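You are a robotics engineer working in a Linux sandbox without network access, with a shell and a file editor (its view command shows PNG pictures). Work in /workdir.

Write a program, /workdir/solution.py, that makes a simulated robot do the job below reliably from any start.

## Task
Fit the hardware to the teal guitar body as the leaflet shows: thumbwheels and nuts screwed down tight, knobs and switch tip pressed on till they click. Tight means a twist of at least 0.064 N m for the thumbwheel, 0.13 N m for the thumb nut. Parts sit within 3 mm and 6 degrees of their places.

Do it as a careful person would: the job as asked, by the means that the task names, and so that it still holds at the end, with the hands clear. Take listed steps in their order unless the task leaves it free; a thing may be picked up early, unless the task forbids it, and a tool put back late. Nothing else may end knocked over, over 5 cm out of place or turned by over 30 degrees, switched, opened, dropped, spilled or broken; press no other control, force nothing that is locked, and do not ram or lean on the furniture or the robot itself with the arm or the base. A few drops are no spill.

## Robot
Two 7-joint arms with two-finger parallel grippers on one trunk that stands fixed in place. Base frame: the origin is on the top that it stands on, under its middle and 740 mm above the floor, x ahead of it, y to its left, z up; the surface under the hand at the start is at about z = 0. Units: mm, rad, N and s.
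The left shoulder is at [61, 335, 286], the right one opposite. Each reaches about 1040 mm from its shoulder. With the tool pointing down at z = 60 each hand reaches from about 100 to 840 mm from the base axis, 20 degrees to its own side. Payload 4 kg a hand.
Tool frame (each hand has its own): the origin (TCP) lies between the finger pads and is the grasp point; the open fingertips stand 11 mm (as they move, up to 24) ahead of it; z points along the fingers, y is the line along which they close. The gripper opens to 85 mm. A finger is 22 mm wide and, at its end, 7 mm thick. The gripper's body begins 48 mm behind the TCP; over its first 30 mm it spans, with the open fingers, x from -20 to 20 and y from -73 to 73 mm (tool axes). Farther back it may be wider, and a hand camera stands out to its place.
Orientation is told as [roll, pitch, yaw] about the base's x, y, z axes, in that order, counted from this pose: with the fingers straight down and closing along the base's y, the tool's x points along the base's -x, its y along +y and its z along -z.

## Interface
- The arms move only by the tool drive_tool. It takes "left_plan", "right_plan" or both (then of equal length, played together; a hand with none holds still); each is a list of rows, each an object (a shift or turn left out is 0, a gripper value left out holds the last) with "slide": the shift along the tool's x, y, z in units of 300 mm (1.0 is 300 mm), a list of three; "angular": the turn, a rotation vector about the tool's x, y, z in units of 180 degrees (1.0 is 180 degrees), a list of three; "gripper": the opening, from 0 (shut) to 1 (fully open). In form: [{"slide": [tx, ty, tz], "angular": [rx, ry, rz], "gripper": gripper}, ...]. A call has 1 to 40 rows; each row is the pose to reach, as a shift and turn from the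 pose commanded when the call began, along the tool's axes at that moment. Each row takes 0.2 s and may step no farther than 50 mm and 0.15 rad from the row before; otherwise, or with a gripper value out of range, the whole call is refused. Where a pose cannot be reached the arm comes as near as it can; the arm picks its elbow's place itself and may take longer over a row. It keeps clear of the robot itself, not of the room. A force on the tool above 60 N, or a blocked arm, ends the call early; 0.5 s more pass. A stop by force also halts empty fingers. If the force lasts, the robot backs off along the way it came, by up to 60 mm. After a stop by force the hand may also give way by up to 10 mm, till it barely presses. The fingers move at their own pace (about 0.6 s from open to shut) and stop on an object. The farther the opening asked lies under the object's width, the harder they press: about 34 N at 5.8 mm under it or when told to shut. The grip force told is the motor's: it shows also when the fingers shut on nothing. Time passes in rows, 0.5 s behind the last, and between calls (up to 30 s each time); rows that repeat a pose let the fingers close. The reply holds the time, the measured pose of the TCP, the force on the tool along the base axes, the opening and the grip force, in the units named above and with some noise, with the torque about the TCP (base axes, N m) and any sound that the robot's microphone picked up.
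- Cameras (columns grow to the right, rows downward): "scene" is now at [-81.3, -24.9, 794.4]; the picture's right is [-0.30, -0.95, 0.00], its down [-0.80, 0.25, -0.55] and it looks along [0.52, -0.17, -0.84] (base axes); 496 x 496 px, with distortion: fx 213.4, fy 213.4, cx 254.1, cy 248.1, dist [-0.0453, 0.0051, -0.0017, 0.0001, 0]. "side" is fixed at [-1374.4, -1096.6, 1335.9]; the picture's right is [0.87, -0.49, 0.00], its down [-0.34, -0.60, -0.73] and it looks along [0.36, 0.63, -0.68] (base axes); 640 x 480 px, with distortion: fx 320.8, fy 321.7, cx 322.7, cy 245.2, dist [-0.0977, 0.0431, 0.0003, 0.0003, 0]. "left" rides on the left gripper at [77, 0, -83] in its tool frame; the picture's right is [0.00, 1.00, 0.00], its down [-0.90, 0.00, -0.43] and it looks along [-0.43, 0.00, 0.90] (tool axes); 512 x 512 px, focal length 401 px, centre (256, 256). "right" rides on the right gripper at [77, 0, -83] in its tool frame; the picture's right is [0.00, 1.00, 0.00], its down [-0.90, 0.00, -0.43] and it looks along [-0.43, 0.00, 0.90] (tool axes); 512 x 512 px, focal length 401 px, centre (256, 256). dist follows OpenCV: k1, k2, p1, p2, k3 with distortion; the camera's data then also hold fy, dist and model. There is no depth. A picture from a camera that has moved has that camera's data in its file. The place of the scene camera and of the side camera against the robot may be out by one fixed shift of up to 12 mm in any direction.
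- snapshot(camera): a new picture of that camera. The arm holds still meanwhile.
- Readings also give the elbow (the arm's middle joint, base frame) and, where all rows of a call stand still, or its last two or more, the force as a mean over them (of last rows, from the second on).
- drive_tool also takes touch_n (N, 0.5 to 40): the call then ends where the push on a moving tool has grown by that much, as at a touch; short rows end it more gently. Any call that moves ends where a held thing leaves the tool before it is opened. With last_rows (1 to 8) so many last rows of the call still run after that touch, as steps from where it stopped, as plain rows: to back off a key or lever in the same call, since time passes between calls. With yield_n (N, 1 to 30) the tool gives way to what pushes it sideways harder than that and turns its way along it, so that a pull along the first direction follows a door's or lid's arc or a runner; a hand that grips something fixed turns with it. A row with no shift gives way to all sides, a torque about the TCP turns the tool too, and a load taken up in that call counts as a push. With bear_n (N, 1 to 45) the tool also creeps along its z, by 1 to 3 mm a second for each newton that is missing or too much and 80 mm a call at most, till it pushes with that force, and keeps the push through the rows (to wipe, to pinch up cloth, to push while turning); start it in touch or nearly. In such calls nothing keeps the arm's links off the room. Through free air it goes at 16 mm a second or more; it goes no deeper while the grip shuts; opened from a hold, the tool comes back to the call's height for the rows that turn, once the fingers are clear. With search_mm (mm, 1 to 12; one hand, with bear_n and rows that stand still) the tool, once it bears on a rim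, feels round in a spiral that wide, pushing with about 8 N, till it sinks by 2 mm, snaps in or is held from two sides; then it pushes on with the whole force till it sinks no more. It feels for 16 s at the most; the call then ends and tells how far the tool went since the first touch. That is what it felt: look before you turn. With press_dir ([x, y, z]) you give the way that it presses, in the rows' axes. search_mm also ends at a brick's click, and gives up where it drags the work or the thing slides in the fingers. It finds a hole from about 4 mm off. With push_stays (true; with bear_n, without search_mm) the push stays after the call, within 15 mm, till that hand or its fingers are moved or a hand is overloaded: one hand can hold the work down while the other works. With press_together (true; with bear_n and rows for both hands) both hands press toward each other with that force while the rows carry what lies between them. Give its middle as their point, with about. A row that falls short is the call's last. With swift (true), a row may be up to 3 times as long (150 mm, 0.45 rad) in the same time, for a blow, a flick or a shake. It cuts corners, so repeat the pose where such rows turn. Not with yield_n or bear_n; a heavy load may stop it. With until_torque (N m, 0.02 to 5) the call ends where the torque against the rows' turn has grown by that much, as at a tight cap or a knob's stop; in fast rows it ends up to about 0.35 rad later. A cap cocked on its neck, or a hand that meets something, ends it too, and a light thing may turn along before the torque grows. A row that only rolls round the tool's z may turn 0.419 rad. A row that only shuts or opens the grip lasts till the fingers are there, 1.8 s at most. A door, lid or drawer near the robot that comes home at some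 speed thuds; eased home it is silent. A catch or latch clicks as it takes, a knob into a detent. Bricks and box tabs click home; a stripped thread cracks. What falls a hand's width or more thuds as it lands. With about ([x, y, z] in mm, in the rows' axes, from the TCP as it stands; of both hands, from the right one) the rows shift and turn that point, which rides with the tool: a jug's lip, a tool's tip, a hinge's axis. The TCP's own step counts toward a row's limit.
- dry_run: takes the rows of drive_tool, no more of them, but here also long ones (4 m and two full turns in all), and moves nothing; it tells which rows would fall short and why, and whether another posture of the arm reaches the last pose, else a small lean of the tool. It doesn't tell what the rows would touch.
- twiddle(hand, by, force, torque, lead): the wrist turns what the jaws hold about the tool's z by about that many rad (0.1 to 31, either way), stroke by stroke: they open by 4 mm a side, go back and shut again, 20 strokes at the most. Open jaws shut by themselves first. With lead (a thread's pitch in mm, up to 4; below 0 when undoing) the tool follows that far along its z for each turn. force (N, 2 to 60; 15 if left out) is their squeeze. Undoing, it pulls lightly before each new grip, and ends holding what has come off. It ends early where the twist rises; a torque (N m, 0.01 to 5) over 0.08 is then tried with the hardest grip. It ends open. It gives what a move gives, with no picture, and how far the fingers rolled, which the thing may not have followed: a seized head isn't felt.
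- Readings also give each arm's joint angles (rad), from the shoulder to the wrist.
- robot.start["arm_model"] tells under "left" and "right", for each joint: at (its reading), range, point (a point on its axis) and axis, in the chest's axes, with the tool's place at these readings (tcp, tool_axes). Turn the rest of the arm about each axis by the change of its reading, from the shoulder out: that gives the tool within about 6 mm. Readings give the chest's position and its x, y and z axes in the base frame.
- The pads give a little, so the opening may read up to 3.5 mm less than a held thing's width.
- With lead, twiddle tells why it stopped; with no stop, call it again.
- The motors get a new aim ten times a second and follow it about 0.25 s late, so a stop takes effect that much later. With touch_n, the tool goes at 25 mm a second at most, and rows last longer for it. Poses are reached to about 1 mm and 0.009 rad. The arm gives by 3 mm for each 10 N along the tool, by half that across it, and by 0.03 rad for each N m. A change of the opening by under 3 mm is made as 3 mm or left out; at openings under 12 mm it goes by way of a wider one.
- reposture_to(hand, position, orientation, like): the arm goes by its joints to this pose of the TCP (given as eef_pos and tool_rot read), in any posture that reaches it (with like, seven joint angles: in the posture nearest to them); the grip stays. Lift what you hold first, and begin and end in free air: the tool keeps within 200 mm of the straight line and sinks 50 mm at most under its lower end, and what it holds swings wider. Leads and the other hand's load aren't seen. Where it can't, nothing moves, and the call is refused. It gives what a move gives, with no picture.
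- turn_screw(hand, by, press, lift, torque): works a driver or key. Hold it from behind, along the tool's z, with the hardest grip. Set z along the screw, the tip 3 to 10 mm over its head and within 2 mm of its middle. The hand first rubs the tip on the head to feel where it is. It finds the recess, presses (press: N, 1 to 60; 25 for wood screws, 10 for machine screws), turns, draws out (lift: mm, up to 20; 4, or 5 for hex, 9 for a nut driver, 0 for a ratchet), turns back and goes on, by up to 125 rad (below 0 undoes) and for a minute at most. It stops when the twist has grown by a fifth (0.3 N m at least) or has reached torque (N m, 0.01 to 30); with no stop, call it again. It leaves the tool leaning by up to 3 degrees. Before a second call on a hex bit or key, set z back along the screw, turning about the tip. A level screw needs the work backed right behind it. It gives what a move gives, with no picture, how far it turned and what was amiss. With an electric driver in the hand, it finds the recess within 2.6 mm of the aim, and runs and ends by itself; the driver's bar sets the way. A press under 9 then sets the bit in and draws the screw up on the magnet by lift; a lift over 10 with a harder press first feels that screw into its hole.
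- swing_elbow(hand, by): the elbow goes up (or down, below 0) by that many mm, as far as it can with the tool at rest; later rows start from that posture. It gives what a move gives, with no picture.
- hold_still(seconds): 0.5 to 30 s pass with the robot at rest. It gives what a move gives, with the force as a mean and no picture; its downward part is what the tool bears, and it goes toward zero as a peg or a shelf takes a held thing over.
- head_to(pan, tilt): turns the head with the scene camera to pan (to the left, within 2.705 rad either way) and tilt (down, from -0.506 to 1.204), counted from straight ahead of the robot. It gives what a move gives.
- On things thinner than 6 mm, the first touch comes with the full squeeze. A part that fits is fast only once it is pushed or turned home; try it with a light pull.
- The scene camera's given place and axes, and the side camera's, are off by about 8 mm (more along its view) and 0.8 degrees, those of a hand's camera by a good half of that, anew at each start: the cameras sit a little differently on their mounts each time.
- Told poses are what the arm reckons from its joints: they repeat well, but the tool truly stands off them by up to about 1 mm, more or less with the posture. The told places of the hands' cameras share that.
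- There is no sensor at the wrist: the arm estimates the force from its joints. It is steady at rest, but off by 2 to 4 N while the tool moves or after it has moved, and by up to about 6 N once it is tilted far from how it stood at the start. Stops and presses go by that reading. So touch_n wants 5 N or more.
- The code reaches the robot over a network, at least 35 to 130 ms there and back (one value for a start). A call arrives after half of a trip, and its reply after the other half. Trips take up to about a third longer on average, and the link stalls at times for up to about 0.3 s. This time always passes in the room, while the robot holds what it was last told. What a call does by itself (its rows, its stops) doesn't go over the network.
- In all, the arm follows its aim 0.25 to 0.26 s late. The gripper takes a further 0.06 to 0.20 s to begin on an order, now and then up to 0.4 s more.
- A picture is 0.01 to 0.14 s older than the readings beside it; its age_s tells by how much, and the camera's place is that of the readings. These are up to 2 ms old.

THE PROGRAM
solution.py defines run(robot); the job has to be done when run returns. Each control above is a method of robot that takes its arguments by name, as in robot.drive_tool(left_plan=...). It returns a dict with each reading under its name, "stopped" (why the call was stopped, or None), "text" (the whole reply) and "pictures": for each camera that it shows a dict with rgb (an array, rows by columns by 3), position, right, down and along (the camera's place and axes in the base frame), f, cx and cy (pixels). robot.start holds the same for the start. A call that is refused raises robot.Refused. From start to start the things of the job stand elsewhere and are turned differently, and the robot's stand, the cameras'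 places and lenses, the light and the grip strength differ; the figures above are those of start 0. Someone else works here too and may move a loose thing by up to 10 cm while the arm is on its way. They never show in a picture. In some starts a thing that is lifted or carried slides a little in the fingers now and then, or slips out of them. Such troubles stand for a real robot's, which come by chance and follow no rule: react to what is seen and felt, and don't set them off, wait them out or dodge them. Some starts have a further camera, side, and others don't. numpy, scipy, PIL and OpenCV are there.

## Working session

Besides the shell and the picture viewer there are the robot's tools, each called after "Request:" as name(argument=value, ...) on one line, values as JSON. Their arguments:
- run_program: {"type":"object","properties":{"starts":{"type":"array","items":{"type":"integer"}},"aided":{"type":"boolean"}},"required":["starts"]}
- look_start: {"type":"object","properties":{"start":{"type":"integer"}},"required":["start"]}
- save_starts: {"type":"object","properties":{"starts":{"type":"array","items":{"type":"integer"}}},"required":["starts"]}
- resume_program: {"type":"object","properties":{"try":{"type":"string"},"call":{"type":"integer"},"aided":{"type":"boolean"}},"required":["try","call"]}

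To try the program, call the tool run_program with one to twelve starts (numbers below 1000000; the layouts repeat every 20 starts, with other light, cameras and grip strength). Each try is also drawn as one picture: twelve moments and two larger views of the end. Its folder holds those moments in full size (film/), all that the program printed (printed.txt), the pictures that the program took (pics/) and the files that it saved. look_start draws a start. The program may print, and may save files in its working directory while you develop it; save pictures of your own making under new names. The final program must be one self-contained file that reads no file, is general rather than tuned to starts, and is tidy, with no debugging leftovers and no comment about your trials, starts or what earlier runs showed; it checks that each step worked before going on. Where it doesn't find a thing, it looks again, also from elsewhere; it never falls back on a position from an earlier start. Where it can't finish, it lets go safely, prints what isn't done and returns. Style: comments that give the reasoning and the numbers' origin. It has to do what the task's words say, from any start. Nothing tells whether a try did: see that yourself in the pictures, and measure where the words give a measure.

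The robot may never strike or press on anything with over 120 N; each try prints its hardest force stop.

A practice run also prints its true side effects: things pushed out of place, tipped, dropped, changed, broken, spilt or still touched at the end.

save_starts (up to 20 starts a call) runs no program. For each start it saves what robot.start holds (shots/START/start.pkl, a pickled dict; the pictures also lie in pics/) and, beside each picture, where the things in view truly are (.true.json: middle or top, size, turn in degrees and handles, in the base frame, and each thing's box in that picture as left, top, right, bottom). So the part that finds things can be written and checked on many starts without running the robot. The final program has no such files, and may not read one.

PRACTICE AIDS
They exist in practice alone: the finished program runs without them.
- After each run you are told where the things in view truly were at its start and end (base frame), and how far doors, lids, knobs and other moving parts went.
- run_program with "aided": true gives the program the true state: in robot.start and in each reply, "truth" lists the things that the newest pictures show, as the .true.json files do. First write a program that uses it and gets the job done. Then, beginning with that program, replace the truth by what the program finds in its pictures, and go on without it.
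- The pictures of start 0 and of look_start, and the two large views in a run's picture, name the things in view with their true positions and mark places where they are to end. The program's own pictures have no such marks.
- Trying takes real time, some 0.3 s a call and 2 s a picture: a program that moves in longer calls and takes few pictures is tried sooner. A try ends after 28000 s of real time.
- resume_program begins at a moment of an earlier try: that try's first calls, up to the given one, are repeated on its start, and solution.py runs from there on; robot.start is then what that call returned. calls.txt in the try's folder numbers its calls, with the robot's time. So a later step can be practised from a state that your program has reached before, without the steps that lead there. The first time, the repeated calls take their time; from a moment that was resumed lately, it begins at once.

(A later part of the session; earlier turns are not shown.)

```bash
cd /workdir; cat src/j_bench.py
```

```text
# ---------------------------------------------------------------- getting about over the bench

HIGH = 305.0    # with the TCP this high the fingers pass over everything on the bench
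# Places on the table to look at, in the body's frame: parts lie up to 520 mm along and 310 mm across from it.
SURVEY = [(-520, -90), (-520, 90), (-370, 230), (-370, 0), (-370, -230), (-170, -230), (-170, 0), (-170, 230),
          (40, -230), (260, -230), (260, 0), (260, 230), (440, 230), (440, 0), (440, -230)]
# Views for calibrating a camera: the wrist's roll, the lean, the distance, and the place on the body.
# Different rolls tell the camera's shift from the body's, different leans its tilt from its shift.
CALIBRATION = [(-1.9, 0, 200, 60, 25), (-1.3, 0.5, 230, 90, -25), (-0.6, -0.2, 180, 40, 0), (0, 0.5, 190, 30, 30),
               (0, 0.1, 160, 70, -30), (0.6, -0.2, 240, 60, 0), (1.3, 0.5, 200, 40, -25), (1.9, 0, 190, 80, 25)]

Choice = collections.namedtuple('Choice', 'cost pose')
Move = collections.namedtuple('Move', 'cost arm part width pick target')
EASY = 2.2      # the cost up to which no better move is looked for
NO_CHOICE = Choice(math.inf, None)
cost_of = operator.attrgetter('cost')


def aimed(spot, heading, lean, distance=None):
    """The tool pose from which the hand's camera looks at spot; with no distance, from HIGH."""
    axes = tool_axes(heading, lean)
    along, offset = axes @ HAND_CAMERA.R[:, 2], axes @ HAND_CAMERA.p
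    return Pose(spot - (distance or (spot[2] - offset[2] - HIGH) / along[2]) * along - offset, axes)


class Bench:
    """What is known of the bench, and how the arms get about over it."""

    def __init__(self, robot):
        self.robot = robot
        self.arms = [Arm(robot, 'left'), Arm(robot, 'right')]
        self.body = None
        self.room = None
        self.parts = []
        self.plank = []         # the rest on which the pickguard and the switch ring are kept
        self.overviews = []
        self.first_views = []   # the survey's pictures,
        self.origins = []       # and the parts as they stood in them
        self.phantoms = []      # what looked like a part from afar but not from near, once for each time
        self.failures = []      # (arm, tool pose) for each that did not work out

    # ---- obstacles

    def things(self, but=None):
        """All that has a known shape, as prisms."""
        loads = [arm.load for arm in self.arms]
        shapes = [(OUTLINE, 0, 0)] + FITTINGS
        return ([Prism(self.body.apply(lifted(polygon, 0)), self.body.p[2] + top, 0.7) for polygon, _, top in shapes]
                + self.plank + [part.prism() for part in self.parts if part is not but and part not in loads])

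    def obstacles(self, but=None):
        everywhere = box(4000, 4000)
        if self.room is not None:
            return ROBOT_FEET + MAST + self.things(but) + [self.room, Prism(everywhere, 0), Prism(self.room.mat, MAT_TOP, 8)]
        # Before the survey all is taken as filled up to the leaflet's height, and the wall as close behind it.
        wall = [] if self.body is None else [Prism(box(2000, 4000, self.body.p[0] + 1350), 2000)]
        return ROBOT_FEET + MAST + wall + [Prism(everywhere, 270)]

    def other(self, arm):
        return self.arms[arm is self.arms[0]]

    def idle_arm(self, arm):
        """The other arm as it will stand while this one works."""
        other = self.other(arm)
        return other.rods(other.parking(), other.elbow_for(other.parking())[1])

    @staticmethod
    def clearance(arm, poses, hand, obstacles, margin=0.0, rises=(0,)):
        """For each pose, the least gap to the obstacles at any of these rises above it."""
        centres, radii = arm.balls(poses, hand)
        centres = centres + np.reshape(rises, (-1, 1, 1, 1)) * UP
        return np.min([obstacle.gaps(centres, radii + margin).min((0, 2)) for obstacle in obstacles], 0)

    def bad_luck(self, arm, pose):
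        """What has failed once is tried in another way if there is one."""
        return sum(1.5 for failed, failure in self.failures
                   if failed is arm and math.dist(failure.p[:2], pose.p[:2]) < 15 and failure.gap(pose)[1] < 0.35)

    def ranked(self, arm, choices, hand, obstacles, margin=0.0, rises=(0,)):
        """The choices of pose that are in reach and free, with the cost of their strain and lack of room added."""
        choices = [Choice(cost + max(arm.strain(pose), arm.strain(pose.shifted(min(rises[-1], 50) * UP))), pose)
                   for cost, pose in choices]
        choices = [choice for choice in choices if choice.cost < math.inf]
        if not choices:
            return []
        gaps, own_gaps = (self.clearance(arm, [pose for _, pose in choices], hand, group, margin, rises)
                          for group in (obstacles, self.idle_arm(arm) + COLUMNS + MAST))
        # The robot keeps up to 26 mm more from itself than these balls and rods do.
        crowding = 2 * np.maximum(0, 1 - gaps / AMPLE) ** 2 + 4 * np.maximum(0, 1 - own_gaps / 30) ** 2
        return sorted((Choice(cost + more + self.bad_luck(arm, pose), pose) for (cost, pose), more, gap
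                       in zip(choices, crowding, np.minimum(gaps, own_gaps)) if gap > 0), key=cost_of)

    # ---- travel

    def go(self, arm, goal, but=None):
        """Take the arm to goal by a free way, with the other arm parked."""
        self.park(self.other(arm))
        self.travel(arm, goal, but)

    def park(self, arm):
        for azimuth in (1.2, 1.0, 1.4):
            if not arm.parked:
                with contextlib.suppress(OutOfReach):
                    self.travel(arm, arm.parking(azimuth))
                    arm.parked = True

    def travel(self, arm, goal, but=None):
        arm.raise_elbow()
        other = self.other(arm)
        with self.attempt(arm, goal):
            rows = self.way(arm, goal, other.rods(other.pose, other.read('elbow')) + self.obstacles(but))
            if rows is None:
                raise OutOfReach(f'the {arm.name} arm has no free way to {goal.p.round()}')
            arm.parked = False
            stopped = arm.drive(rows[1:])
            if stopped:
                raise Trouble(f'the {arm.name} arm was stopped on its way: {stopped}')

    @contextlib.contextmanager
    def attempt(self, arm, pose):
        """Trouble in this block counts against the pose, unless it is that a part has slipped."""
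        try:
            yield
        except Trouble:
            self.failures += [(arm, pose)] * (not arm.lost_load)
            raise

    def way(self, arm, goal, obstacles):
        """Rows from the arm's aim to goal that are free and that the robot accepts, or None.

        Close to the robot the way up may be barred, so there are stops to go by: a step forward from
        either end, and low over the body, from where ways lead under the other arm and past the mast."""
        hand, begun = arm.hand(), [[arm.aim]]

        def onward(rows, stop):
            legs = itertools.islice(self.legs(arm, rows[-1], stop, hand, obstacles), 6)
            return first(rows + leg for leg in legs if arm.can_follow(rows + leg))

        def before(pose):
            return [pose.shifted(120 * turn_z(angle)[:, 0]) for angle in (0, -0.8, 0.8)]

        rows = onward(begun[0], goal)
        if rows or self.room is None:
            return rows
        middles = [Pose(self.body.p + UP * 85, tool_axes(heading)) for heading in np.arange(8) * math.pi / 4]
        for stops in (before(arm.aim), middles, before(goal)):
            starts = begun[::-1]
            for _, stop in self.ranked(arm, [Choice(0, stop) for stop in stops], hand, obstacles, 7)[:2]:
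                with contextlib.suppress(OutOfReach):
                    there = first(onward(start, stop) for start in starts)
                    rows = there and onward(there, goal)
                    log('   by way of', stop.p, bool(there), bool(rows))  # DEV
                    if rows:
                        return rows
                    begun += [there] if there else []
        return None

    @staticmethod
    def legs(arm, start, goal, hand, obstacles):
        """Rows that go up, across and down: the lowest first, but last those that pass nearer than 7 mm."""
        def gaps(poses, margin):
            centres, radii = arm.balls(poses, hand)
            return (obstacle.gaps(centres, radii + margin).min() for obstacle in obstacles)

        # To each thing the way may come as near as its ends are.
        least = {margin: np.minimum(0, np.subtract(list(gaps([start, goal], margin)), 0.5)) for margin in (0, 3)}
        least[7] = np.zeros(len(obstacles))

        def free(poses, margin):
            return all(gap > limit for gap, limit in zip(gaps(poses, margin), least[margin]))

        top, narrow = max(start.p[2], goal.p[2]), []
        for height in [top] + [z for z in (top + 35, 130, 210, 310, 380) if z > top + 20]:
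            leave, arrive = arm.raised(start, height), arm.raised(goal, height)
            up, down = straight(start, leave), straight(arrive, goal)
            if not free(up + down, 0):
                continue
            distance, angle = leave.gap(arrive)
            for across in arm.crossings(leave, arrive, height):
                if distance < 2 and angle < 0.02 and len(across) == 2 or free(across, 7):
                    yield paced(up) + paced(across) + paced(down)
                else:
                    narrow.append((up, across, down))
        yield from (paced(up) + paced(across) + paced(down) for up, across, down in narrow if free(across, 3))

    # ---- looking round

    def look_from(self, arm, choices):
        """A picture from the best of these poses that the arm gets to, in a list; none if there is no such pose."""
        for _, pose in self.ranked(arm, choices, arm.hand(), self.obstacles(), 9)[:3]:
            with contextlib.suppress(OutOfReach):
                self.go(arm, pose)
                return [arm.look()]
        log('   no view')  # DEV
        return []

    def overview(self, arm, spot):
        """Look at a place from high up, as straight down as the arm allows."""
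        if arm.load is None and arm.width < FULL_OPEN - 3 and arm.aim.p[2] > 150:
            arm.grip(FULL_OPEN)
        roll = arm.polar(arm.aim)[5]
        poses = [(lean, aimed(spot, heading, lean)) for heading in np.arange(16) * math.pi / 8
                 for lean in (-0.3, -0.15, 0, 0.2, 0.45, 0.65, 0.85)]
        return self.look_from(arm, [Choice(2 * abs(lean - CAMERA_TILT) + 0.2 * abs(arm.polar(pose)[5] - roll), pose)
                                    for lean, pose in poses])

    def nearer_arm(self, spot):
        return min(self.arms, key=lambda arm: np.linalg.norm(spot - arm.shoulder))

    def survey_spots(self):
        return [self.body.apply([u, v, -BODY_TOP]) for u, v in SURVEY]

    def find_body(self):
        """Find the body with the head's camera; failing that, with the arms out of the way and the head turned."""
        grid, yaws = Grid((0, -800), (800, 800), 5), np.radians(np.arange(-180, 180, 4))
        score, body = spot_body(View(self.robot.start['pictures']['scene']), grid, yaws)
        for pan in (0, -0.6, 0.6):
            if score > 0.6:
                break
            for arm in self.arms:
                self.park(arm)
            self.robot.head_to(pan=pan, tilt=1.0)
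            picture = self.robot.snapshot(camera='scene')['pictures']['scene']
            score, body = max((score, body), spot_body(View(picture), grid, yaws), key=lambda match: match[0])
        if score < 0.4:
            raise Trouble('the teal body is not in view')
        self.body = body

    def refind_body(self, arm):
        """Look at the whole body from above, in case it has been moved. Returns the pictures."""
        views = self.overview(arm, self.body.p)
        for view in views:
            score, body = respot_body(view, self.body, 130)
            log('body from above', score, body.p, body.yaw)  # DEV
            if score > 0.45:
                self.set_body(body)
        return views

    def set_body(self, body):
        self.body = body
        for part in self.parts:
            if part.seat is not None:
                part.pose = body @ part.seat

    def calibrate(self, arm):
        for _ in range(3):
            views = []
            for roll, best_lean, distance, u, v in CALIBRATION:
                poses = [(lean, aimed(self.body.apply([u, v, 0]), heading, lean, distance))
                         for heading in np.arange(24) * math.pi / 12 for lean in (-0.2, 0, 0.25, 0.5)]
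                views += self.look_from(arm, [Choice(2 * abs(arm.polar(pose)[5] - roll) + 2 * abs(lean - best_lean), pose)
                                              for lean, pose in poses])
            if len(views) > 3:
                mount, body, share = calibrate(views, self.body)
                log('calibrated', arm.name, mount[:3], np.degrees(mount[3:]), body.p, np.degrees(body.yaw), share, len(views))  # DEV
                if share > 0.75:
                    arm.mount = mount
                    self.set_body(body)
                    return
            self.refind_body(arm)
        raise Trouble(f'the {arm.name} camera does not show the recesses of the body where they should be')

    def survey(self):
        """Map the bench from high up, calibrate both hand cameras on the body, and find the parts."""
        self.find_body()
        seen = {}
        for arm in self.arms:
            seen[arm] = self.refind_body(arm)
            spots = [spot for spot in self.survey_spots() if self.nearer_arm(spot) is arm]
            for spot in spots[::-arm.side]:
                seen[arm] += self.overview(arm, spot)
            arm.grey = mat_colour(seen[arm], self.body)
            for view in seen[arm]:
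                view.grey = arm.grey
            self.overviews += seen[arm]
        self.map_room()
        for arm in self.arms[::-1]:
            self.calibrate(arm)
            for view in seen[arm]:
                view.remount(arm.mount)
        postures = [(kind.standing, 1 + kind.rest) for kind in LEAFLET_ORDER] + [(TIP.lying, 1)]
        self.adopt(search(self.overviews, postures, self.room, False), 0.42)
        self.first_views, self.origins = list(self.overviews), [part.prism() for part in self.parts]
        self.room = None
        self.map_room()
        log_state(self)  # DEV

    def map_room(self):
        prisms = self.origins + self.plank + [part.prism() for part in self.parts]
        self.room = Room(self.overviews, self.body, prisms, self.room)

    def look_round(self, part):
        """Room that no camera has looked through counts as filled, so more pictures may open a way to a part."""
        for by in ((0, 0, 0), (50, 0, 0), (0, 50, 0), (-50, 0, 0), (0, -50, 0)):
            self.overviews += self.overview(self.nearer_arm(part.middle), part.middle + by)
        self.map_room()

    def free_seats(self, kind):
        return [seat for seat in kind.seats if not any(part.home is seat for part in self.parts)]

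    def could_be(self, part):
        """Whether a part seen here is still missing, is on the table or the body, and is not where another is."""
        kind, middle = part.kind, part.middle
        # The table begins under the robot.
        on_table = -30 < middle[0] < self.room.wall and abs(self.body.local(middle)[0]) < BENCH_HALF
        over_body = self.things()[0].gaps(middle[None] * [1, 1, 0], 1.0)[0] < 0
        # Parts are laid out apart; later they may have fallen against each other, or onto their seat.
        core = middle + (0.3 if self.origins else 0.8) * (part.pose.apply(kind.corners) - middle)
        taken = any(other.prism().gaps(np.vstack([core, middle]) * [1, 1, 0], 0.01).min() < 0 for other in self.parts)
        on_seat = any(np.linalg.norm((self.body.local(middle) - seat.p)[:2]) < 5 for seat in self.free_seats(kind))
        return (on_table and over_body == (middle[2] > 30) and (on_seat or not taken) and self.doubts(part) < 2
                and len(kind.seats) > sum(other.kind is kind for other in self.parts))

    def adopt(self, found, least):
        """Take over the best of these (score, part). Returns whether there was any."""
        count = len(self.parts)
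        for score, part in sorted(found, key=lambda item: -item[0]):
            if score > least and self.could_be(part):
                self.ground(part)
                self.parts.append(part)
                log('found', part.kind.name, part.middle, round(part.frame.yaw, 2), 'lies' * int(part.lies), 'inverted' * int(part.inverted), score)  # DEV
        kept = [part.pose.apply(lifted(box(100, 24) if part.kind is GUARD else circle(24), 0))
                for part in self.parts if part.kind.rest and 8 < part.frame.p[2] < 20]
        if kept and any(part.kind.rest for part in self.parts[count:]):
            self.plank = [Prism(hull(np.vstack(kept)), self.room.floor(kept[0].mean(0)) + GUARD.rest, 0.5)]
        return len(self.parts) > count

    def likelihood(self, part, views):
        """0 to 1. A part looks right from all sides, is hardly inside other things, and is new since the survey."""
        posture, edges = part.posture, part.posture.edges.moved(part.frame)
        views = [view for view in views if view.shows(view.project(edges.points)).mean() > 0.6]
        if not views:
            return 0.0
        frame, match = locate(views, part.kind.edges.moved(posture.offset), part.frame,
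                              [1, 1, 0.5, 0, 0, 0.05 * bool(posture.period)])
        part.pose = frame @ posture.offset
        # It may be hidden or in the glare in some of the pictures.
        score = np.quantile(match * [paint_fits(view, posture, frame) for view in views], 0.6)
        crowded = min(thing.gaps(part.middle[None], 0.0)[0] for thing in ROBOT_FEET + [self.room]) < 0
        if all(np.linalg.norm(origin.middle - part.middle[:2]) > 10 for origin in self.origins):
            shifts = np.array(list(itertools.product(span(3, 1.5), span(3, 1.5), [0])))
            before = max(agreement(view, edges, shifts).max() for view in self.first_views) / len(edges.points)
            # Mere grain agrees by up to 0.3. Something is left of the score, as the survey may have missed it.
            score *= 1 - np.clip(before - 0.3, 0, 0.45)
        return score * (0.6 if crowded else 1) * (0.8 if len(views) < 2 else 1)

    def doubts(self, part):
        """How often this part has been looked for in vain at its place."""
        return sum(other.kind is part.kind and np.linalg.norm(other.middle - part.middle) < 10 for other in self.phantoms)

    def ground(self, part):
        """Planning goes by the floors' true heights, so the few mm that pictures are off are taken out."""
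        floor, foot = self.room.floor(part.middle), part.frame.p[2]
        for level in (floor, floor + part.kind.rest, self.body.p[2]):
            if abs(level - foot) < 4:
                part.pose = part.pose.shifted(UP * (level - foot))
                break

    def seek(self, kind, near=None):
        """Look for a missing part round the place where it last was, and then all over the bench."""
        postures = [(posture, floor) for posture in kind.postures for floor in (1, self.body.p[2])]
        postures += [(kind.standing, 1 + kind.rest)] * bool(kind.rest)
        spots = sorted(self.survey_spots() + [self.body.p], key=lambda spot: self.nearer_arm(spot).parked)
        rounds = [spots[k:k + 4] for k in range(0, len(spots), 4)]
        if near is not None:
            rounds[:0] = near + [(0, 0, 0), (40, 40, 0)], near + [(110, 0, 0), (0, 130, 0), (-110, 0, 0), (0, -130, 0)]
        views, guesses = [], [Part(kind, self.body @ seat) for seat in self.free_seats(kind)]
        for places in rounds:
            new = [view for spot in places for view in self.overview(self.nearer_arm(spot), spot * [1, 1, 0])]
            views += new
            guesses += [part for _, part in search(new, postures, self.room, True) if self.could_be(part)][:10]
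            found = [(self.likelihood(part, views), part) for part in guesses]
            log('seek', kind.name, [(round(float(s), 2), *p.middle.round().tolist()) for s, p in sorted(found, key=lambda i: -i[0])[:3]])  # DEV
            # Parts come to 0.65 and more, look-alikes to under 0.5; a doubtful one is tried only in the end.
            if self.adopt(found, 0.33 if places is rounds[-1] else 0.55):
                return
        self.phantoms.clear()
        raise Trouble(f'no {kind.name} is to be seen on the bench')

    # ---- choosing grips

    def easiest(self, arm, poses, hand, obstacles, margin=0.0):
        """Of these tool poses, the one that is best reached straight from above."""
        choices = [Choice(0, pose) for pose in poses]
        return first(self.ranked(arm, choices, hand, obstacles, margin, (0, 15, 40, 75))) or NO_CHOICE

    def handiest(self, poses, hand, obstacles):
        """The arm that gets best to one of these poses, and that pose. Changing arms takes time."""
        choices = {arm: self.easiest(arm, poses, hand, obstacles) for arm in self.arms}
        arm = min(choices, key=lambda arm: choices[arm].cost + 0.3 * arm.parked)
        if choices[arm].pose is None:
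            raise OutOfReach(f'neither hand gets to {poses[0].p.round()}')
        return arm, choices[arm].pose

    @staticmethod
    def releases(kind, held, target):
        """The tool poses that put a part held like this at target, with the hand on top and the fingers level."""
        _, across, along = (target.R[2] @ kind.turns @ held.R.T).T
        return [target @ Pose(R=axes) @ held.inverse() for axes in kind.turns[(abs(across) < 0.15) & (along < -0.44)]]

    def placing(self, arm, kind, held, width, target, obstacles, margin=0.0):
        """The tool pose at which to let go. It may be a little high where the fingers have no room."""
        # On the body a part has to be 2.5 mm into its guide before it is let go.
        guided = max(0, kind.entry - self.body.local(target.p)[2] - 2.5)
        best, poses = NO_CHOICE, self.releases(kind, held, target)
        for drop in (0, 2.2, 3.45, 5.4, 7.3):
            if drop <= guided and 0.15 * drop < best.cost:
                cost, pose = self.easiest(arm, [pose.shifted(drop * UP) for pose in poses],
                                          hand_balls(width, SPARE), obstacles, margin)
                best = min(best, Choice(cost + 0.15 * drop, pose), key=cost_of)
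        return best

    def moves(self, part, targets):
        """For each of the targets that the part can be taken to in one grip, the easiest way to do so."""
        obstacles, options, frame = self.obstacles(part), grips(part, part.needs_both_hands), part.frame
        turns = [frame] if part.lies else [frame @ alike for alike in part.kind.alike]
        nominal = [(frame @ grip.tool).inverse() @ part.pose for grip in options]

        @functools.cache
        def picking(k, arm):
            poses = [turned @ options[k].tool for turned in turns]
            return self.easiest(arm, poses, hand_balls(options[k].width, SPARE), obstacles)

        for target in targets:
            best = Move(math.inf, None, part, 0, None, target)
            for (k, grip), arm in itertools.product(enumerate(options), self.arms):
                cost = grip.cost + 0.3 * arm.parked
                # A hand that leans by more than 0.6 rad is good enough for the table only.
                fit = target.p[2] < BODY_TOP / 2 or grip.tool.R[2, 2] < -0.8 or part.needs_both_hands
                if (fit and cost < best.cost and self.releases(part.kind, nominal[k], target)
                        and cost + picking(k, arm).cost < best.cost):
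                    picking_cost, pick = picking(k, arm)
                    # The true grip will be up to half a mm off the planned one.
                    cost += picking_cost + self.placing(arm, part.kind, gripped(pick, part), grip.width, target,
                                                        obstacles, 0.5).cost
                    if cost < best.cost:
                        best = Move(cost, arm, part, grip.width, pick, target)
            if best.arm:
                yield best

    def free_spots(self, part, near):
        """Level, roomy places on the table for this part, the handiest first and 60 mm apart."""
        room, radius = self.room, part.kind.radius
        points = room.grid.at(0)[::2, ::2][room.flat[::2, ::2] > radius + 8]
        gaps = [thing.gaps(points, radius + 20) for thing in self.things(part) + ROBOT_FEET + [room]]
        # To take it up again a hand needs room higher up too, and is at ease 300 to 540 mm from its shoulder.
        gaps = np.min(gaps + [room.gaps(points + 110 * UP, 65)], 0)
        reach = np.min([abs(np.linalg.norm((points - arm.shoulder)[:, :2], axis=1) - 420) for arm in self.arms], 0)
        costs = np.linalg.norm((points - near)[:, :2], axis=1) - 6 * np.minimum(gaps, 30) + 3 * np.maximum(reach, 120)
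        spots = []
        for k in np.argsort(costs):
            if gaps[k] > 0 and len(spots) < 20 and all(math.dist(points[k], spot) > 60 for spot in spots):
                spots.append(points[k] + UP * room.floor(points[k]))
        return spots

    def by_the_table(self, part, target, layings):
        """The best move to one of these poses on the table, rated by the harder of it and the move after it."""
        best, found = None, 0
        for move in self.moves(part, layings):
            laid = Part(part.kind, move.target)
            if best is None or move.cost < best.cost:
                for onward in self.moves(laid, [target if laid.stands else laid.frame]):
                    move = move._replace(cost=max(move.cost, onward.cost))
                    best, found = min(best or move, move, key=cost_of), found + 1
            # The more have been tried, the less is to be hoped for from the rest.
            if best and best.cost < EASY + 0.3 * max(0, found - 4):
                break
        return best

    def next_move(self, part, seat):
        """Straight to its seat if one grip does it with ease; else by way of the table if that is easier."""
        kind, target = part.kind, self.body @ seat
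        if part.needs_both_hands:
            return first(self.moves(part, [part.pose]))
        best = first(self.moves(part, [target] * part.stands))
        spots = self.free_spots(part, (part.middle + target.p) / 2)
        yaws = np.arange(8) * math.pi / 4
        stages = [[upright(spot, yaw) for spot in spots for yaw in yaws if yaw < (kind.period or 0.1)]]
        if not part.stands:
            # What cannot be stood up in one grip is first laid down with its hole where a hand can lean towards.
            own = part.frame.inverse() @ part.pose if part.lies else kind.lying.offset
            stages.append([upright(spot, yaw) @ own for spot in spots for yaw in yaws])
        for extra, layings in enumerate(stages, 1):
            if best is None or best.cost > EASY + extra:
                move = self.by_the_table(part, target, layings)
                if move and (best is None or move.cost + extra < best.cost):
                    best = move._replace(cost=move.cost + extra)
        return best
```

```bash
cd /workdir; head -n 300 src/k_work.py
```

```text
# ---------------------------------------------------------------- measuring from near

HOVER = 22.0    # how far over a thing the hand stops to look


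class Inspector(Bench):
    """Measures parts and seats with the camera of the hand that is going to work on them."""

    def hover_over(self, part, pose):
        """pose raised till the fingertips are HOVER above the part."""
        return pose.shifted(UP * (part.prism().top + HOVER - pose.apply([0, 0, tip_reach(0)])[2]))

    def look_twice(self, arm, hover, points, but=None):
        """Two pictures of these points for depth, the second from hover.

        The tool's axes stay as they will be for the work, so that errors of arm and camera cancel."""
        heading = turn_z(math.atan2(hover.R[1, 0], hover.R[0, 0]))
        # Set back by 55 mm the camera is nearly over the thing.
        poses = [hover.shifted(heading @ shift) for shift in (
            (-55, 0, 5), (-55, 0, 40), (-30, 45, 25), (-30, -45, 25), (0, 45, 40), (0, -45, 40), (45, 0, 40), (0, 0, 70))]
        views = self.look_from(arm, [Choice(k / 2 + 5 * (1 - share), pose) for k, (pose, share)
                                     in enumerate(zip(poses, arm.would_show(poses, points))) if share > 0.4])
        self.go(arm, hover, but)
        return views + [arm.look()]

    def missing(self, part):
        self.parts.remove(part)
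        self.phantoms.append(part)
        print(f'The {part.kind.name} is not at {part.middle[:2].round()}; looking for it.')
        self.seek(part.kind, part.middle)

    def refit_loose(self, arm, part, pose):
        """Measure a loose part from over this tool pose. Returns the last picture, or None if it is not there."""
        kind, before, doubts = part.kind, part.pose, self.doubts(part)
        views = self.look_twice(arm, self.hover_over(part, pose), before.apply(kind.corners), part)
        floor = self.room.floor(part.middle)
        match = part.measure(views, kind.edges, 6, span(1.5, 1.5), floor).mean()
        if len(kind.marks) and not part.lies:
            # Glare may hide the marks too, but then their edges still match.
            marked = any(shows_marks(view, kind, part.frame) for view in views)
            if marked if part.inverted else not marked and match < 0.6:
                part.swap_ends()
                match = part.measure(views, kind.edges, 3, span(1.5, 1.5), floor).mean()
        paint = max(paint_fits(view, part.posture, part.frame) for view in views)
        log('loose', kind.name, 'at', part.middle, 'off', part.pose.p - before.p, round(wrap(part.pose.yaw - before.yaw), 3), 'match', match, 'paint', round(paint, 2))  # DEV
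        log_fit(views, kind, part.pose)  # DEV
        if match > 0.5 and part.stands and self.mistaken(part, views):
            return None
        # Good fits match by 0.65 and more. What has been found here a second time is believed more readily.
        if match < (0.35 if doubts else 0.5) or paint < 0.3 * (match < 0.7 or not doubts):
            part.pose = before
            self.missing(part)
            return None
        if kind in PRESSED_ON and not part.lies:
            if all(part.shows_hole(view, 0 if part.inverted else kind.height) for view in views) != part.inverted:
                part.swap_ends()
        return views[-1]

    def mistaken(self, part, views):
        """Whether it has the colours of the kind with the same outline, which glare hides from afar."""
        def paint(kind):
            return np.mean([paint_fits(view, kind.standing, part.frame) for view in views])

        twin = first(kind for kind in LEAFLET_ORDER if kind is not part.kind and kind.radius == part.kind.radius)
        if twin is None or paint(twin) < paint(part.kind) + 0.3 or not self.free_seats(twin):
            return False
        log('mistaken', part.kind.name, paint(part.kind), paint(twin))  # DEV
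        # If that makes one too many of that kind, the others are in doubt and will be looked for anew.
        if sum(other.kind is twin for other in self.parts) == len(twin.seats):
            self.parts = [other for other in self.parts if other.kind is not twin or other.seat is not None]
        part.kind = twin
        self.ground(part)
        return True

    def tell_ends(self, part):
        """Look at one end of a lying part to see whether that is the one with the hole, if a hand gets there."""
        kind, obstacles = part.kind, self.obstacles(part)
        poses = [self.hover_over(part, part.frame @ Pose(R=tool_axes(heading + skew, lean)) @ Pose(-UP * 24))
                 for heading in (0, math.pi) for skew in (0, -0.3, 0.3, -0.55, 0.55) for lean in (-0.25, 0)]
        part.ends_tried = True
        arm, pose = self.handiest(poses, hand_balls(2 * kind.radius, 30), obstacles)
        arm.grip(2 * kind.radius + 30)
        view = self.refit_loose(arm, part, pose)
        if view is not None:
            facing_top = part.pose.local(view.camera.p)[2] > 0
            if part.shows_hole(view, kind.height * facing_top) == facing_top:
                part.swap_ends()
            part.ends_known = True
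            self.ground(part)

    def refit_held(self, arm, view):
        """Measure how the part sits in the fingers: it may have slid or turned between the pads."""
        kind, tool = arm.load.kind, view.tool
        pads = tool @ Pose(UP * (tip_reach(arm.width) - 4))
        own = pads.inverse() @ tool @ arm.held
        normal = unit(np.cross(tool.R[:, 1], pads.p - view.camera.p))
        axes = np.column_stack([normal, tool.R[:, 1], np.cross(normal, tool.R[:, 1])])
        # One picture does not tell how far away the part is, so that is left out of the fit.
        skew = 0.01 * bool(kind.period)
        fits = []
        for pitch, play in (((0,), 0.002), (span(0.44, 0.04), 0.03)):
            spread = [1, 0.6, 0.02, skew, play, skew]
            pose, _ = locate([view], kind.edges.moved(own), pads, spread, axes, x=span(8), pitch=pitch)
            # The grip is known to 0.35 mm. What the part is off by more, it has slid downwards.
            off = (pose.p - pads.p) @ normal
            way = 0.35 ** 2 * normal + max(0, 4 * off ** 2 - 0.35 ** 2) * normal[2] * UP
            pose = pose.shifted(off * (way / (way @ normal) - normal))
            fits.append(locate([view], kind.edges.moved(own), pose, spread, axes))
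        log('held', kind.name, *[x for pose, match in fits for x in (pads.local(pose.p), Rotation.from_matrix(pads.R.T @ pose.R).as_rotvec(degrees=True), match, '|')])  # DEV
        (straight_on, plain_match), (turned, match) = fits
        arm.held = gripped(tool, Part(kind, (turned if match[0] > plain_match[0] + 0.1 else straight_on) @ own))
        log_fit([view], kind, tool @ arm.held)  # DEV

    def landmarks(self, views):
        """The edges of the body and of the fitted parts that these pictures can show."""
        fitted = [part for part in self.parts if part.seat is not None]
        shapes = [(None, LANDMARKS.moved(self.body))] + [(part, part.kind.proud.moved(part.pose)) for part in fitted]
        kept = []
        for owner, edges in shapes:
            rays = np.array([unit(view.camera.p - edges.points) for view in views])
            points = edges.points + rays * np.array([0, 3, 7, 12, 18, 26])[:, None, None, None]
            shown = np.any([view.shows(view.project(edges.points)) for view in views], 0)
            for part in fitted:
                if part is not owner:
                    shown &= part.prism().gaps(points, 0.01).min((0, 1)) > 0
            kept.append(edges[shown])
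        return join(kept)

    def refit_body(self, views, seat, kind, poses, least=0.45):
        """Measure the body's pose at a seat, past a part of this kind with these poses in the pictures.

        Returns whether it is about where it was."""
        views = [copy.copy(view) for view in views]
        for view, pose in zip(views, poses):
            view.usable = view.usable.copy()
            for corners in kind.blocks:
                view.hide(pose.apply(corners), 4)
        at = self.body @ seat
        edges = self.landmarks(views).moved(at.inverse())
        found, match = locate(views, edges, at, [1, 1, 1, 0, 0, 0.01], x=span(4), y=span(4), z=span(1), yaw=span(0.01, 0.01))
        log('body', 'off', found.p - at.p, round(np.degrees(wrap(found.yaw - at.yaw)), 2), 'match', match, 'points', len(edges.points))  # DEV
        if match.max() >= least:
            self.set_body(found @ seat.inverse())
        return match.max() >= least

    def regain_body(self, arm):
        """Find the body from above, and then its fittings. Returns whether it has been moved."""
        before, views = self.body, self.refind_body(arm)
        views += self.look_from(arm, [Choice(abs(lean - 0.3), aimed(self.body.p, heading, lean, 260))
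                                      for heading in np.arange(12) * math.pi / 6 for lean in (0, 0.3, 0.6)])
        if views:
            edges = self.landmarks(views).moved(self.body.inverse())
            found, match = locate(views, edges, self.body, [1, 1, 1, 0, 0, 0.01],
                                  x=span(9, 1.5), y=span(9, 1.5), yaw=span(0.06, 0.012))
            log('regained', found.p - before.p, np.degrees(found.yaw - before.yaw), match)  # DEV
            self.set_body(found)
        distance, angle = before.gap(self.body)
        return distance > 3 or angle > 0.02

    def home_for(self, part, seat):
        """Of the poses on the seat that look alike, the one that is nearest to the part's."""
        return min((self.body @ seat @ alike for alike in part.kind.alike), key=lambda pose: pose.gap(part.pose)[1])

    def examine(self, arm, hover, part, seat):
        """Measure where a part is on its seat, and count it as fitted if all is right."""
        kind = part.kind
        views = self.look_twice(arm, hover, part.pose.apply(kind.corners), part)
        if not self.refit_body(views, seat, kind, [part.pose] * 2) and self.regain_body(arm):
            raise Trouble('the body has been moved')
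        part.pose = home = self.home_for(part, seat)
        match = part.measure(views, kind.proud, 2, np.arange(-2, kind.entry - seat.p[2] + 2), home.p[2] - 1)
        off, angle = home.local(part.pose.p), home.gap(part.pose)[1]
        log('seat', kind.name, 'off', off, 'angle', round(np.degrees(angle), 1), 'match', match)  # DEV
        log_fit(views, kind, part.pose)  # DEV
        if match.mean() < 0.4:
            self.missing(part)
        # Of the 3 mm and 6 degrees allowed, 0.6 mm and 2 degrees are left for the measurement's own error.
        elif np.linalg.norm(off * [1, 1, off[2] > 0]) < 2.4 and angle < 0.07:
            if part.fast or kind not in (*THREADS, *PRESSED_ON):
                part.home, part.seat = seat, self.body.inverse() @ part.pose


# ---------------------------------------------------------------- the work

STAND_OFF = 150.0   # how far back one hand waits before it takes a part from the other


def corner_first(entry, held):
    """Tool poses that hook a pickup into its cavity, from the pose at which it is level with the rim.

    It has 0.6 mm of play a side, and caught on the rim it turns in the fingers and wedges. Tilted, one
    corner enters with 2 mm to spare; laid against the cavity's corner it then levels out inside."""
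    level = entry @ held
    # The corner that is away from the hand, so that the tilt stands the hand up.
    x, y, _ = np.where(entry.R[:, 2] @ level.R > 0, 1, -1)
    corner = Pose((19 * x, 35 * y, 0))
    return [level @ corner @ Pose((out * x, out * y, z), turn(tilt * np.array([-0.065 * y, 0.11 * x, 0])))
            @ corner.inverse() @ held.inverse()
            for tilt, out, z in ((1, -1.5, 3), (1, -1.5, -2.5), (1, 1.3, -2.5), (0.5, 1.3, -2.5), (0, 1.3, -2.5), (0, 0, -4))]


class Fitter(Inspector):
    """Picks, places, screws and presses, and looks whether each has worked."""

    # ---- taking and putting down

    def take(self, move):
        """Returns whether the hand now holds the part."""
        arm, part = move.arm, move.part
        planned, posture = part.frame, part.posture
        arm.grip(move.width + SPARE)
        if self.refit_loose(arm, part, move.pick) is None:
            return False
        pick = part.frame @ planned.inverse() @ move.pick
        if pick.gap(move.pick)[0] > 4 or part.posture is not posture:
            self.ground(part)
            return False
        with self.attempt(arm, pick):
            if not arm.can_follow(straight(arm.aim, pick)):
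                raise OutOfReach(f'the {arm.name} arm does not get down to the {part.kind.name}')
            above = self.hover_over(part, pick).p[2] - HOVER - pick.p[2]
            arm.approach(pick, (above + 11, above + 3))
            unloaded = arm.lift
            short = arm.feel(pick, step=3)
            log('down', round(short, 2), arm.pose.p - pick.p, 'lift', arm.lift)  # DEV
            if short > 2:
                raise Trouble(f'the fingers met something {short:.0f} mm above the grip on the {part.kind.name}')
            arm.grip(move.width + 4)
            low = pick.apply(hand_balls(move.width)[:, :3])[:, 2].min() - part.frame.p[2]
            if part.kind.rest and low > 0:
                # A thin part that lies flat is held only by fingertips that slide along the ground.
                arm.feel(pick.shifted(UP * (part.kind.low - low)), step=1)
                log('floor', arm.pose.p - pick.p, arm.lift - unloaded)  # DEV
                arm.ease(unloaded)
            self.shut(arm, part, move.width, pick)
        arm.slide(arm.aim.shifted(UP * 36))
        return True

    @staticmethod
    def shut(arm, part, width, pick):
        arm.grip(0)
        arm.settle()
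        log('shut', round(arm.width, 1), 'of', width, 'moved', arm.pose.p - pick.p, 'lift', arm.lift)  # DEV
        # The pads give, so the opening reads up to 3.5 mm less than the width.
        if not -4.5 < arm.width - width < 2:
            raise Trouble(f'the fingers shut to {arm.width:.0f} mm on a {part.kind.name} of {width:.0f} mm')
        # The pads bring the part to their middle; the other two ways it stays as the hand met it.
        arm.load, arm.across, arm.holding = part, width, arm.width
        arm.held = gripped(pick, part).shifted(arm.pose.local(pick.p) * [1, 0, 1])

    def let_go(self, arm):
        """Open the fingers and go straight up, clear of the part."""
        part, arm.load = arm.load, None
        part.pose, part.ends_tried, part.tries = arm.pose @ arm.held, False, 0
        arm.grip(arm.across + SPARE)
        arm.slide(self.hover_over(part, arm.aim))

    def put_down(self, arm, target):
        """Stand or lay what the hand holds on the table."""
        part = arm.load
        _, pose = self.placing(arm, part.kind, arm.held, arm.across, target, self.obstacles())
        if pose is None:
            raise Trouble(f'there is no room to put the {part.kind.name} down')
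        release = pose @ arm.held
        self.go(arm, pose.shifted(UP * 40))
        self.refit_held(arm, arm.look())
        pose = release @ arm.held.inverse()
        arm.approach(pose, (18, 6))
        unloaded = arm.lift
        short = arm.feel(pose.shifted(-UP * 1.2))
        log('put down', round(short, 2), arm.lift - unloaded)  # DEV
        arm.ease(unloaded)
        self.let_go(arm)
        part.pose = Pose(part.pose.p, release.R).shifted(UP * (self.room.floor(part.middle) - part.frame.p[2]))

    def set_aside(self, arm):
        """Put what the hand holds down wherever there is room, upright if the grip allows."""
        kind, spots = arm.load.kind, self.free_spots(arm.load, (arm.pose.p + arm.shoulder) / 2)
        for posture, spot, k in itertools.product((kind.standing, kind.lying, kind.inverted), spots, range(4)):
            if arm.load is not None:
                with contextlib.suppress(Trouble):
                    self.put_down(arm, upright(spot, k * QUARTER) @ posture.offset)
                arm.check_load()

    def meeting(self, giver):
        """Where the held part can be passed on: the giver's pose, and the other hand's grip from the part's top."""
        taker, held, mine = self.other(giver), giver.held, hand_balls(giver.width, SPARE)

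        def cost(grip):
            theirs = hand_balls(grip.width, SPARE)
            between = (held @ grip.tool).apply(theirs[:, :3])[:, None] - mine[:, :3]
            return grip.cost - min((np.linalg.norm(between, axis=-1) - theirs[:, 3:] - mine[:, 3]).min(), 20) / 5

        grip = min(grips(Part(giver.load.kind, Pose()), True), key=cost)
        steps = np.arange(16) * math.pi / 8
        turns = [turn_z(yaw) @ turn_y(tilt) @ tool_axes(roll) for yaw in steps for tilt in steps[1:5] for roll in steps]
        options = []
        for place, axes in itertools.product(((420, 0, 200), (450, 130, 330), (450, -130, 330)), turns):
```

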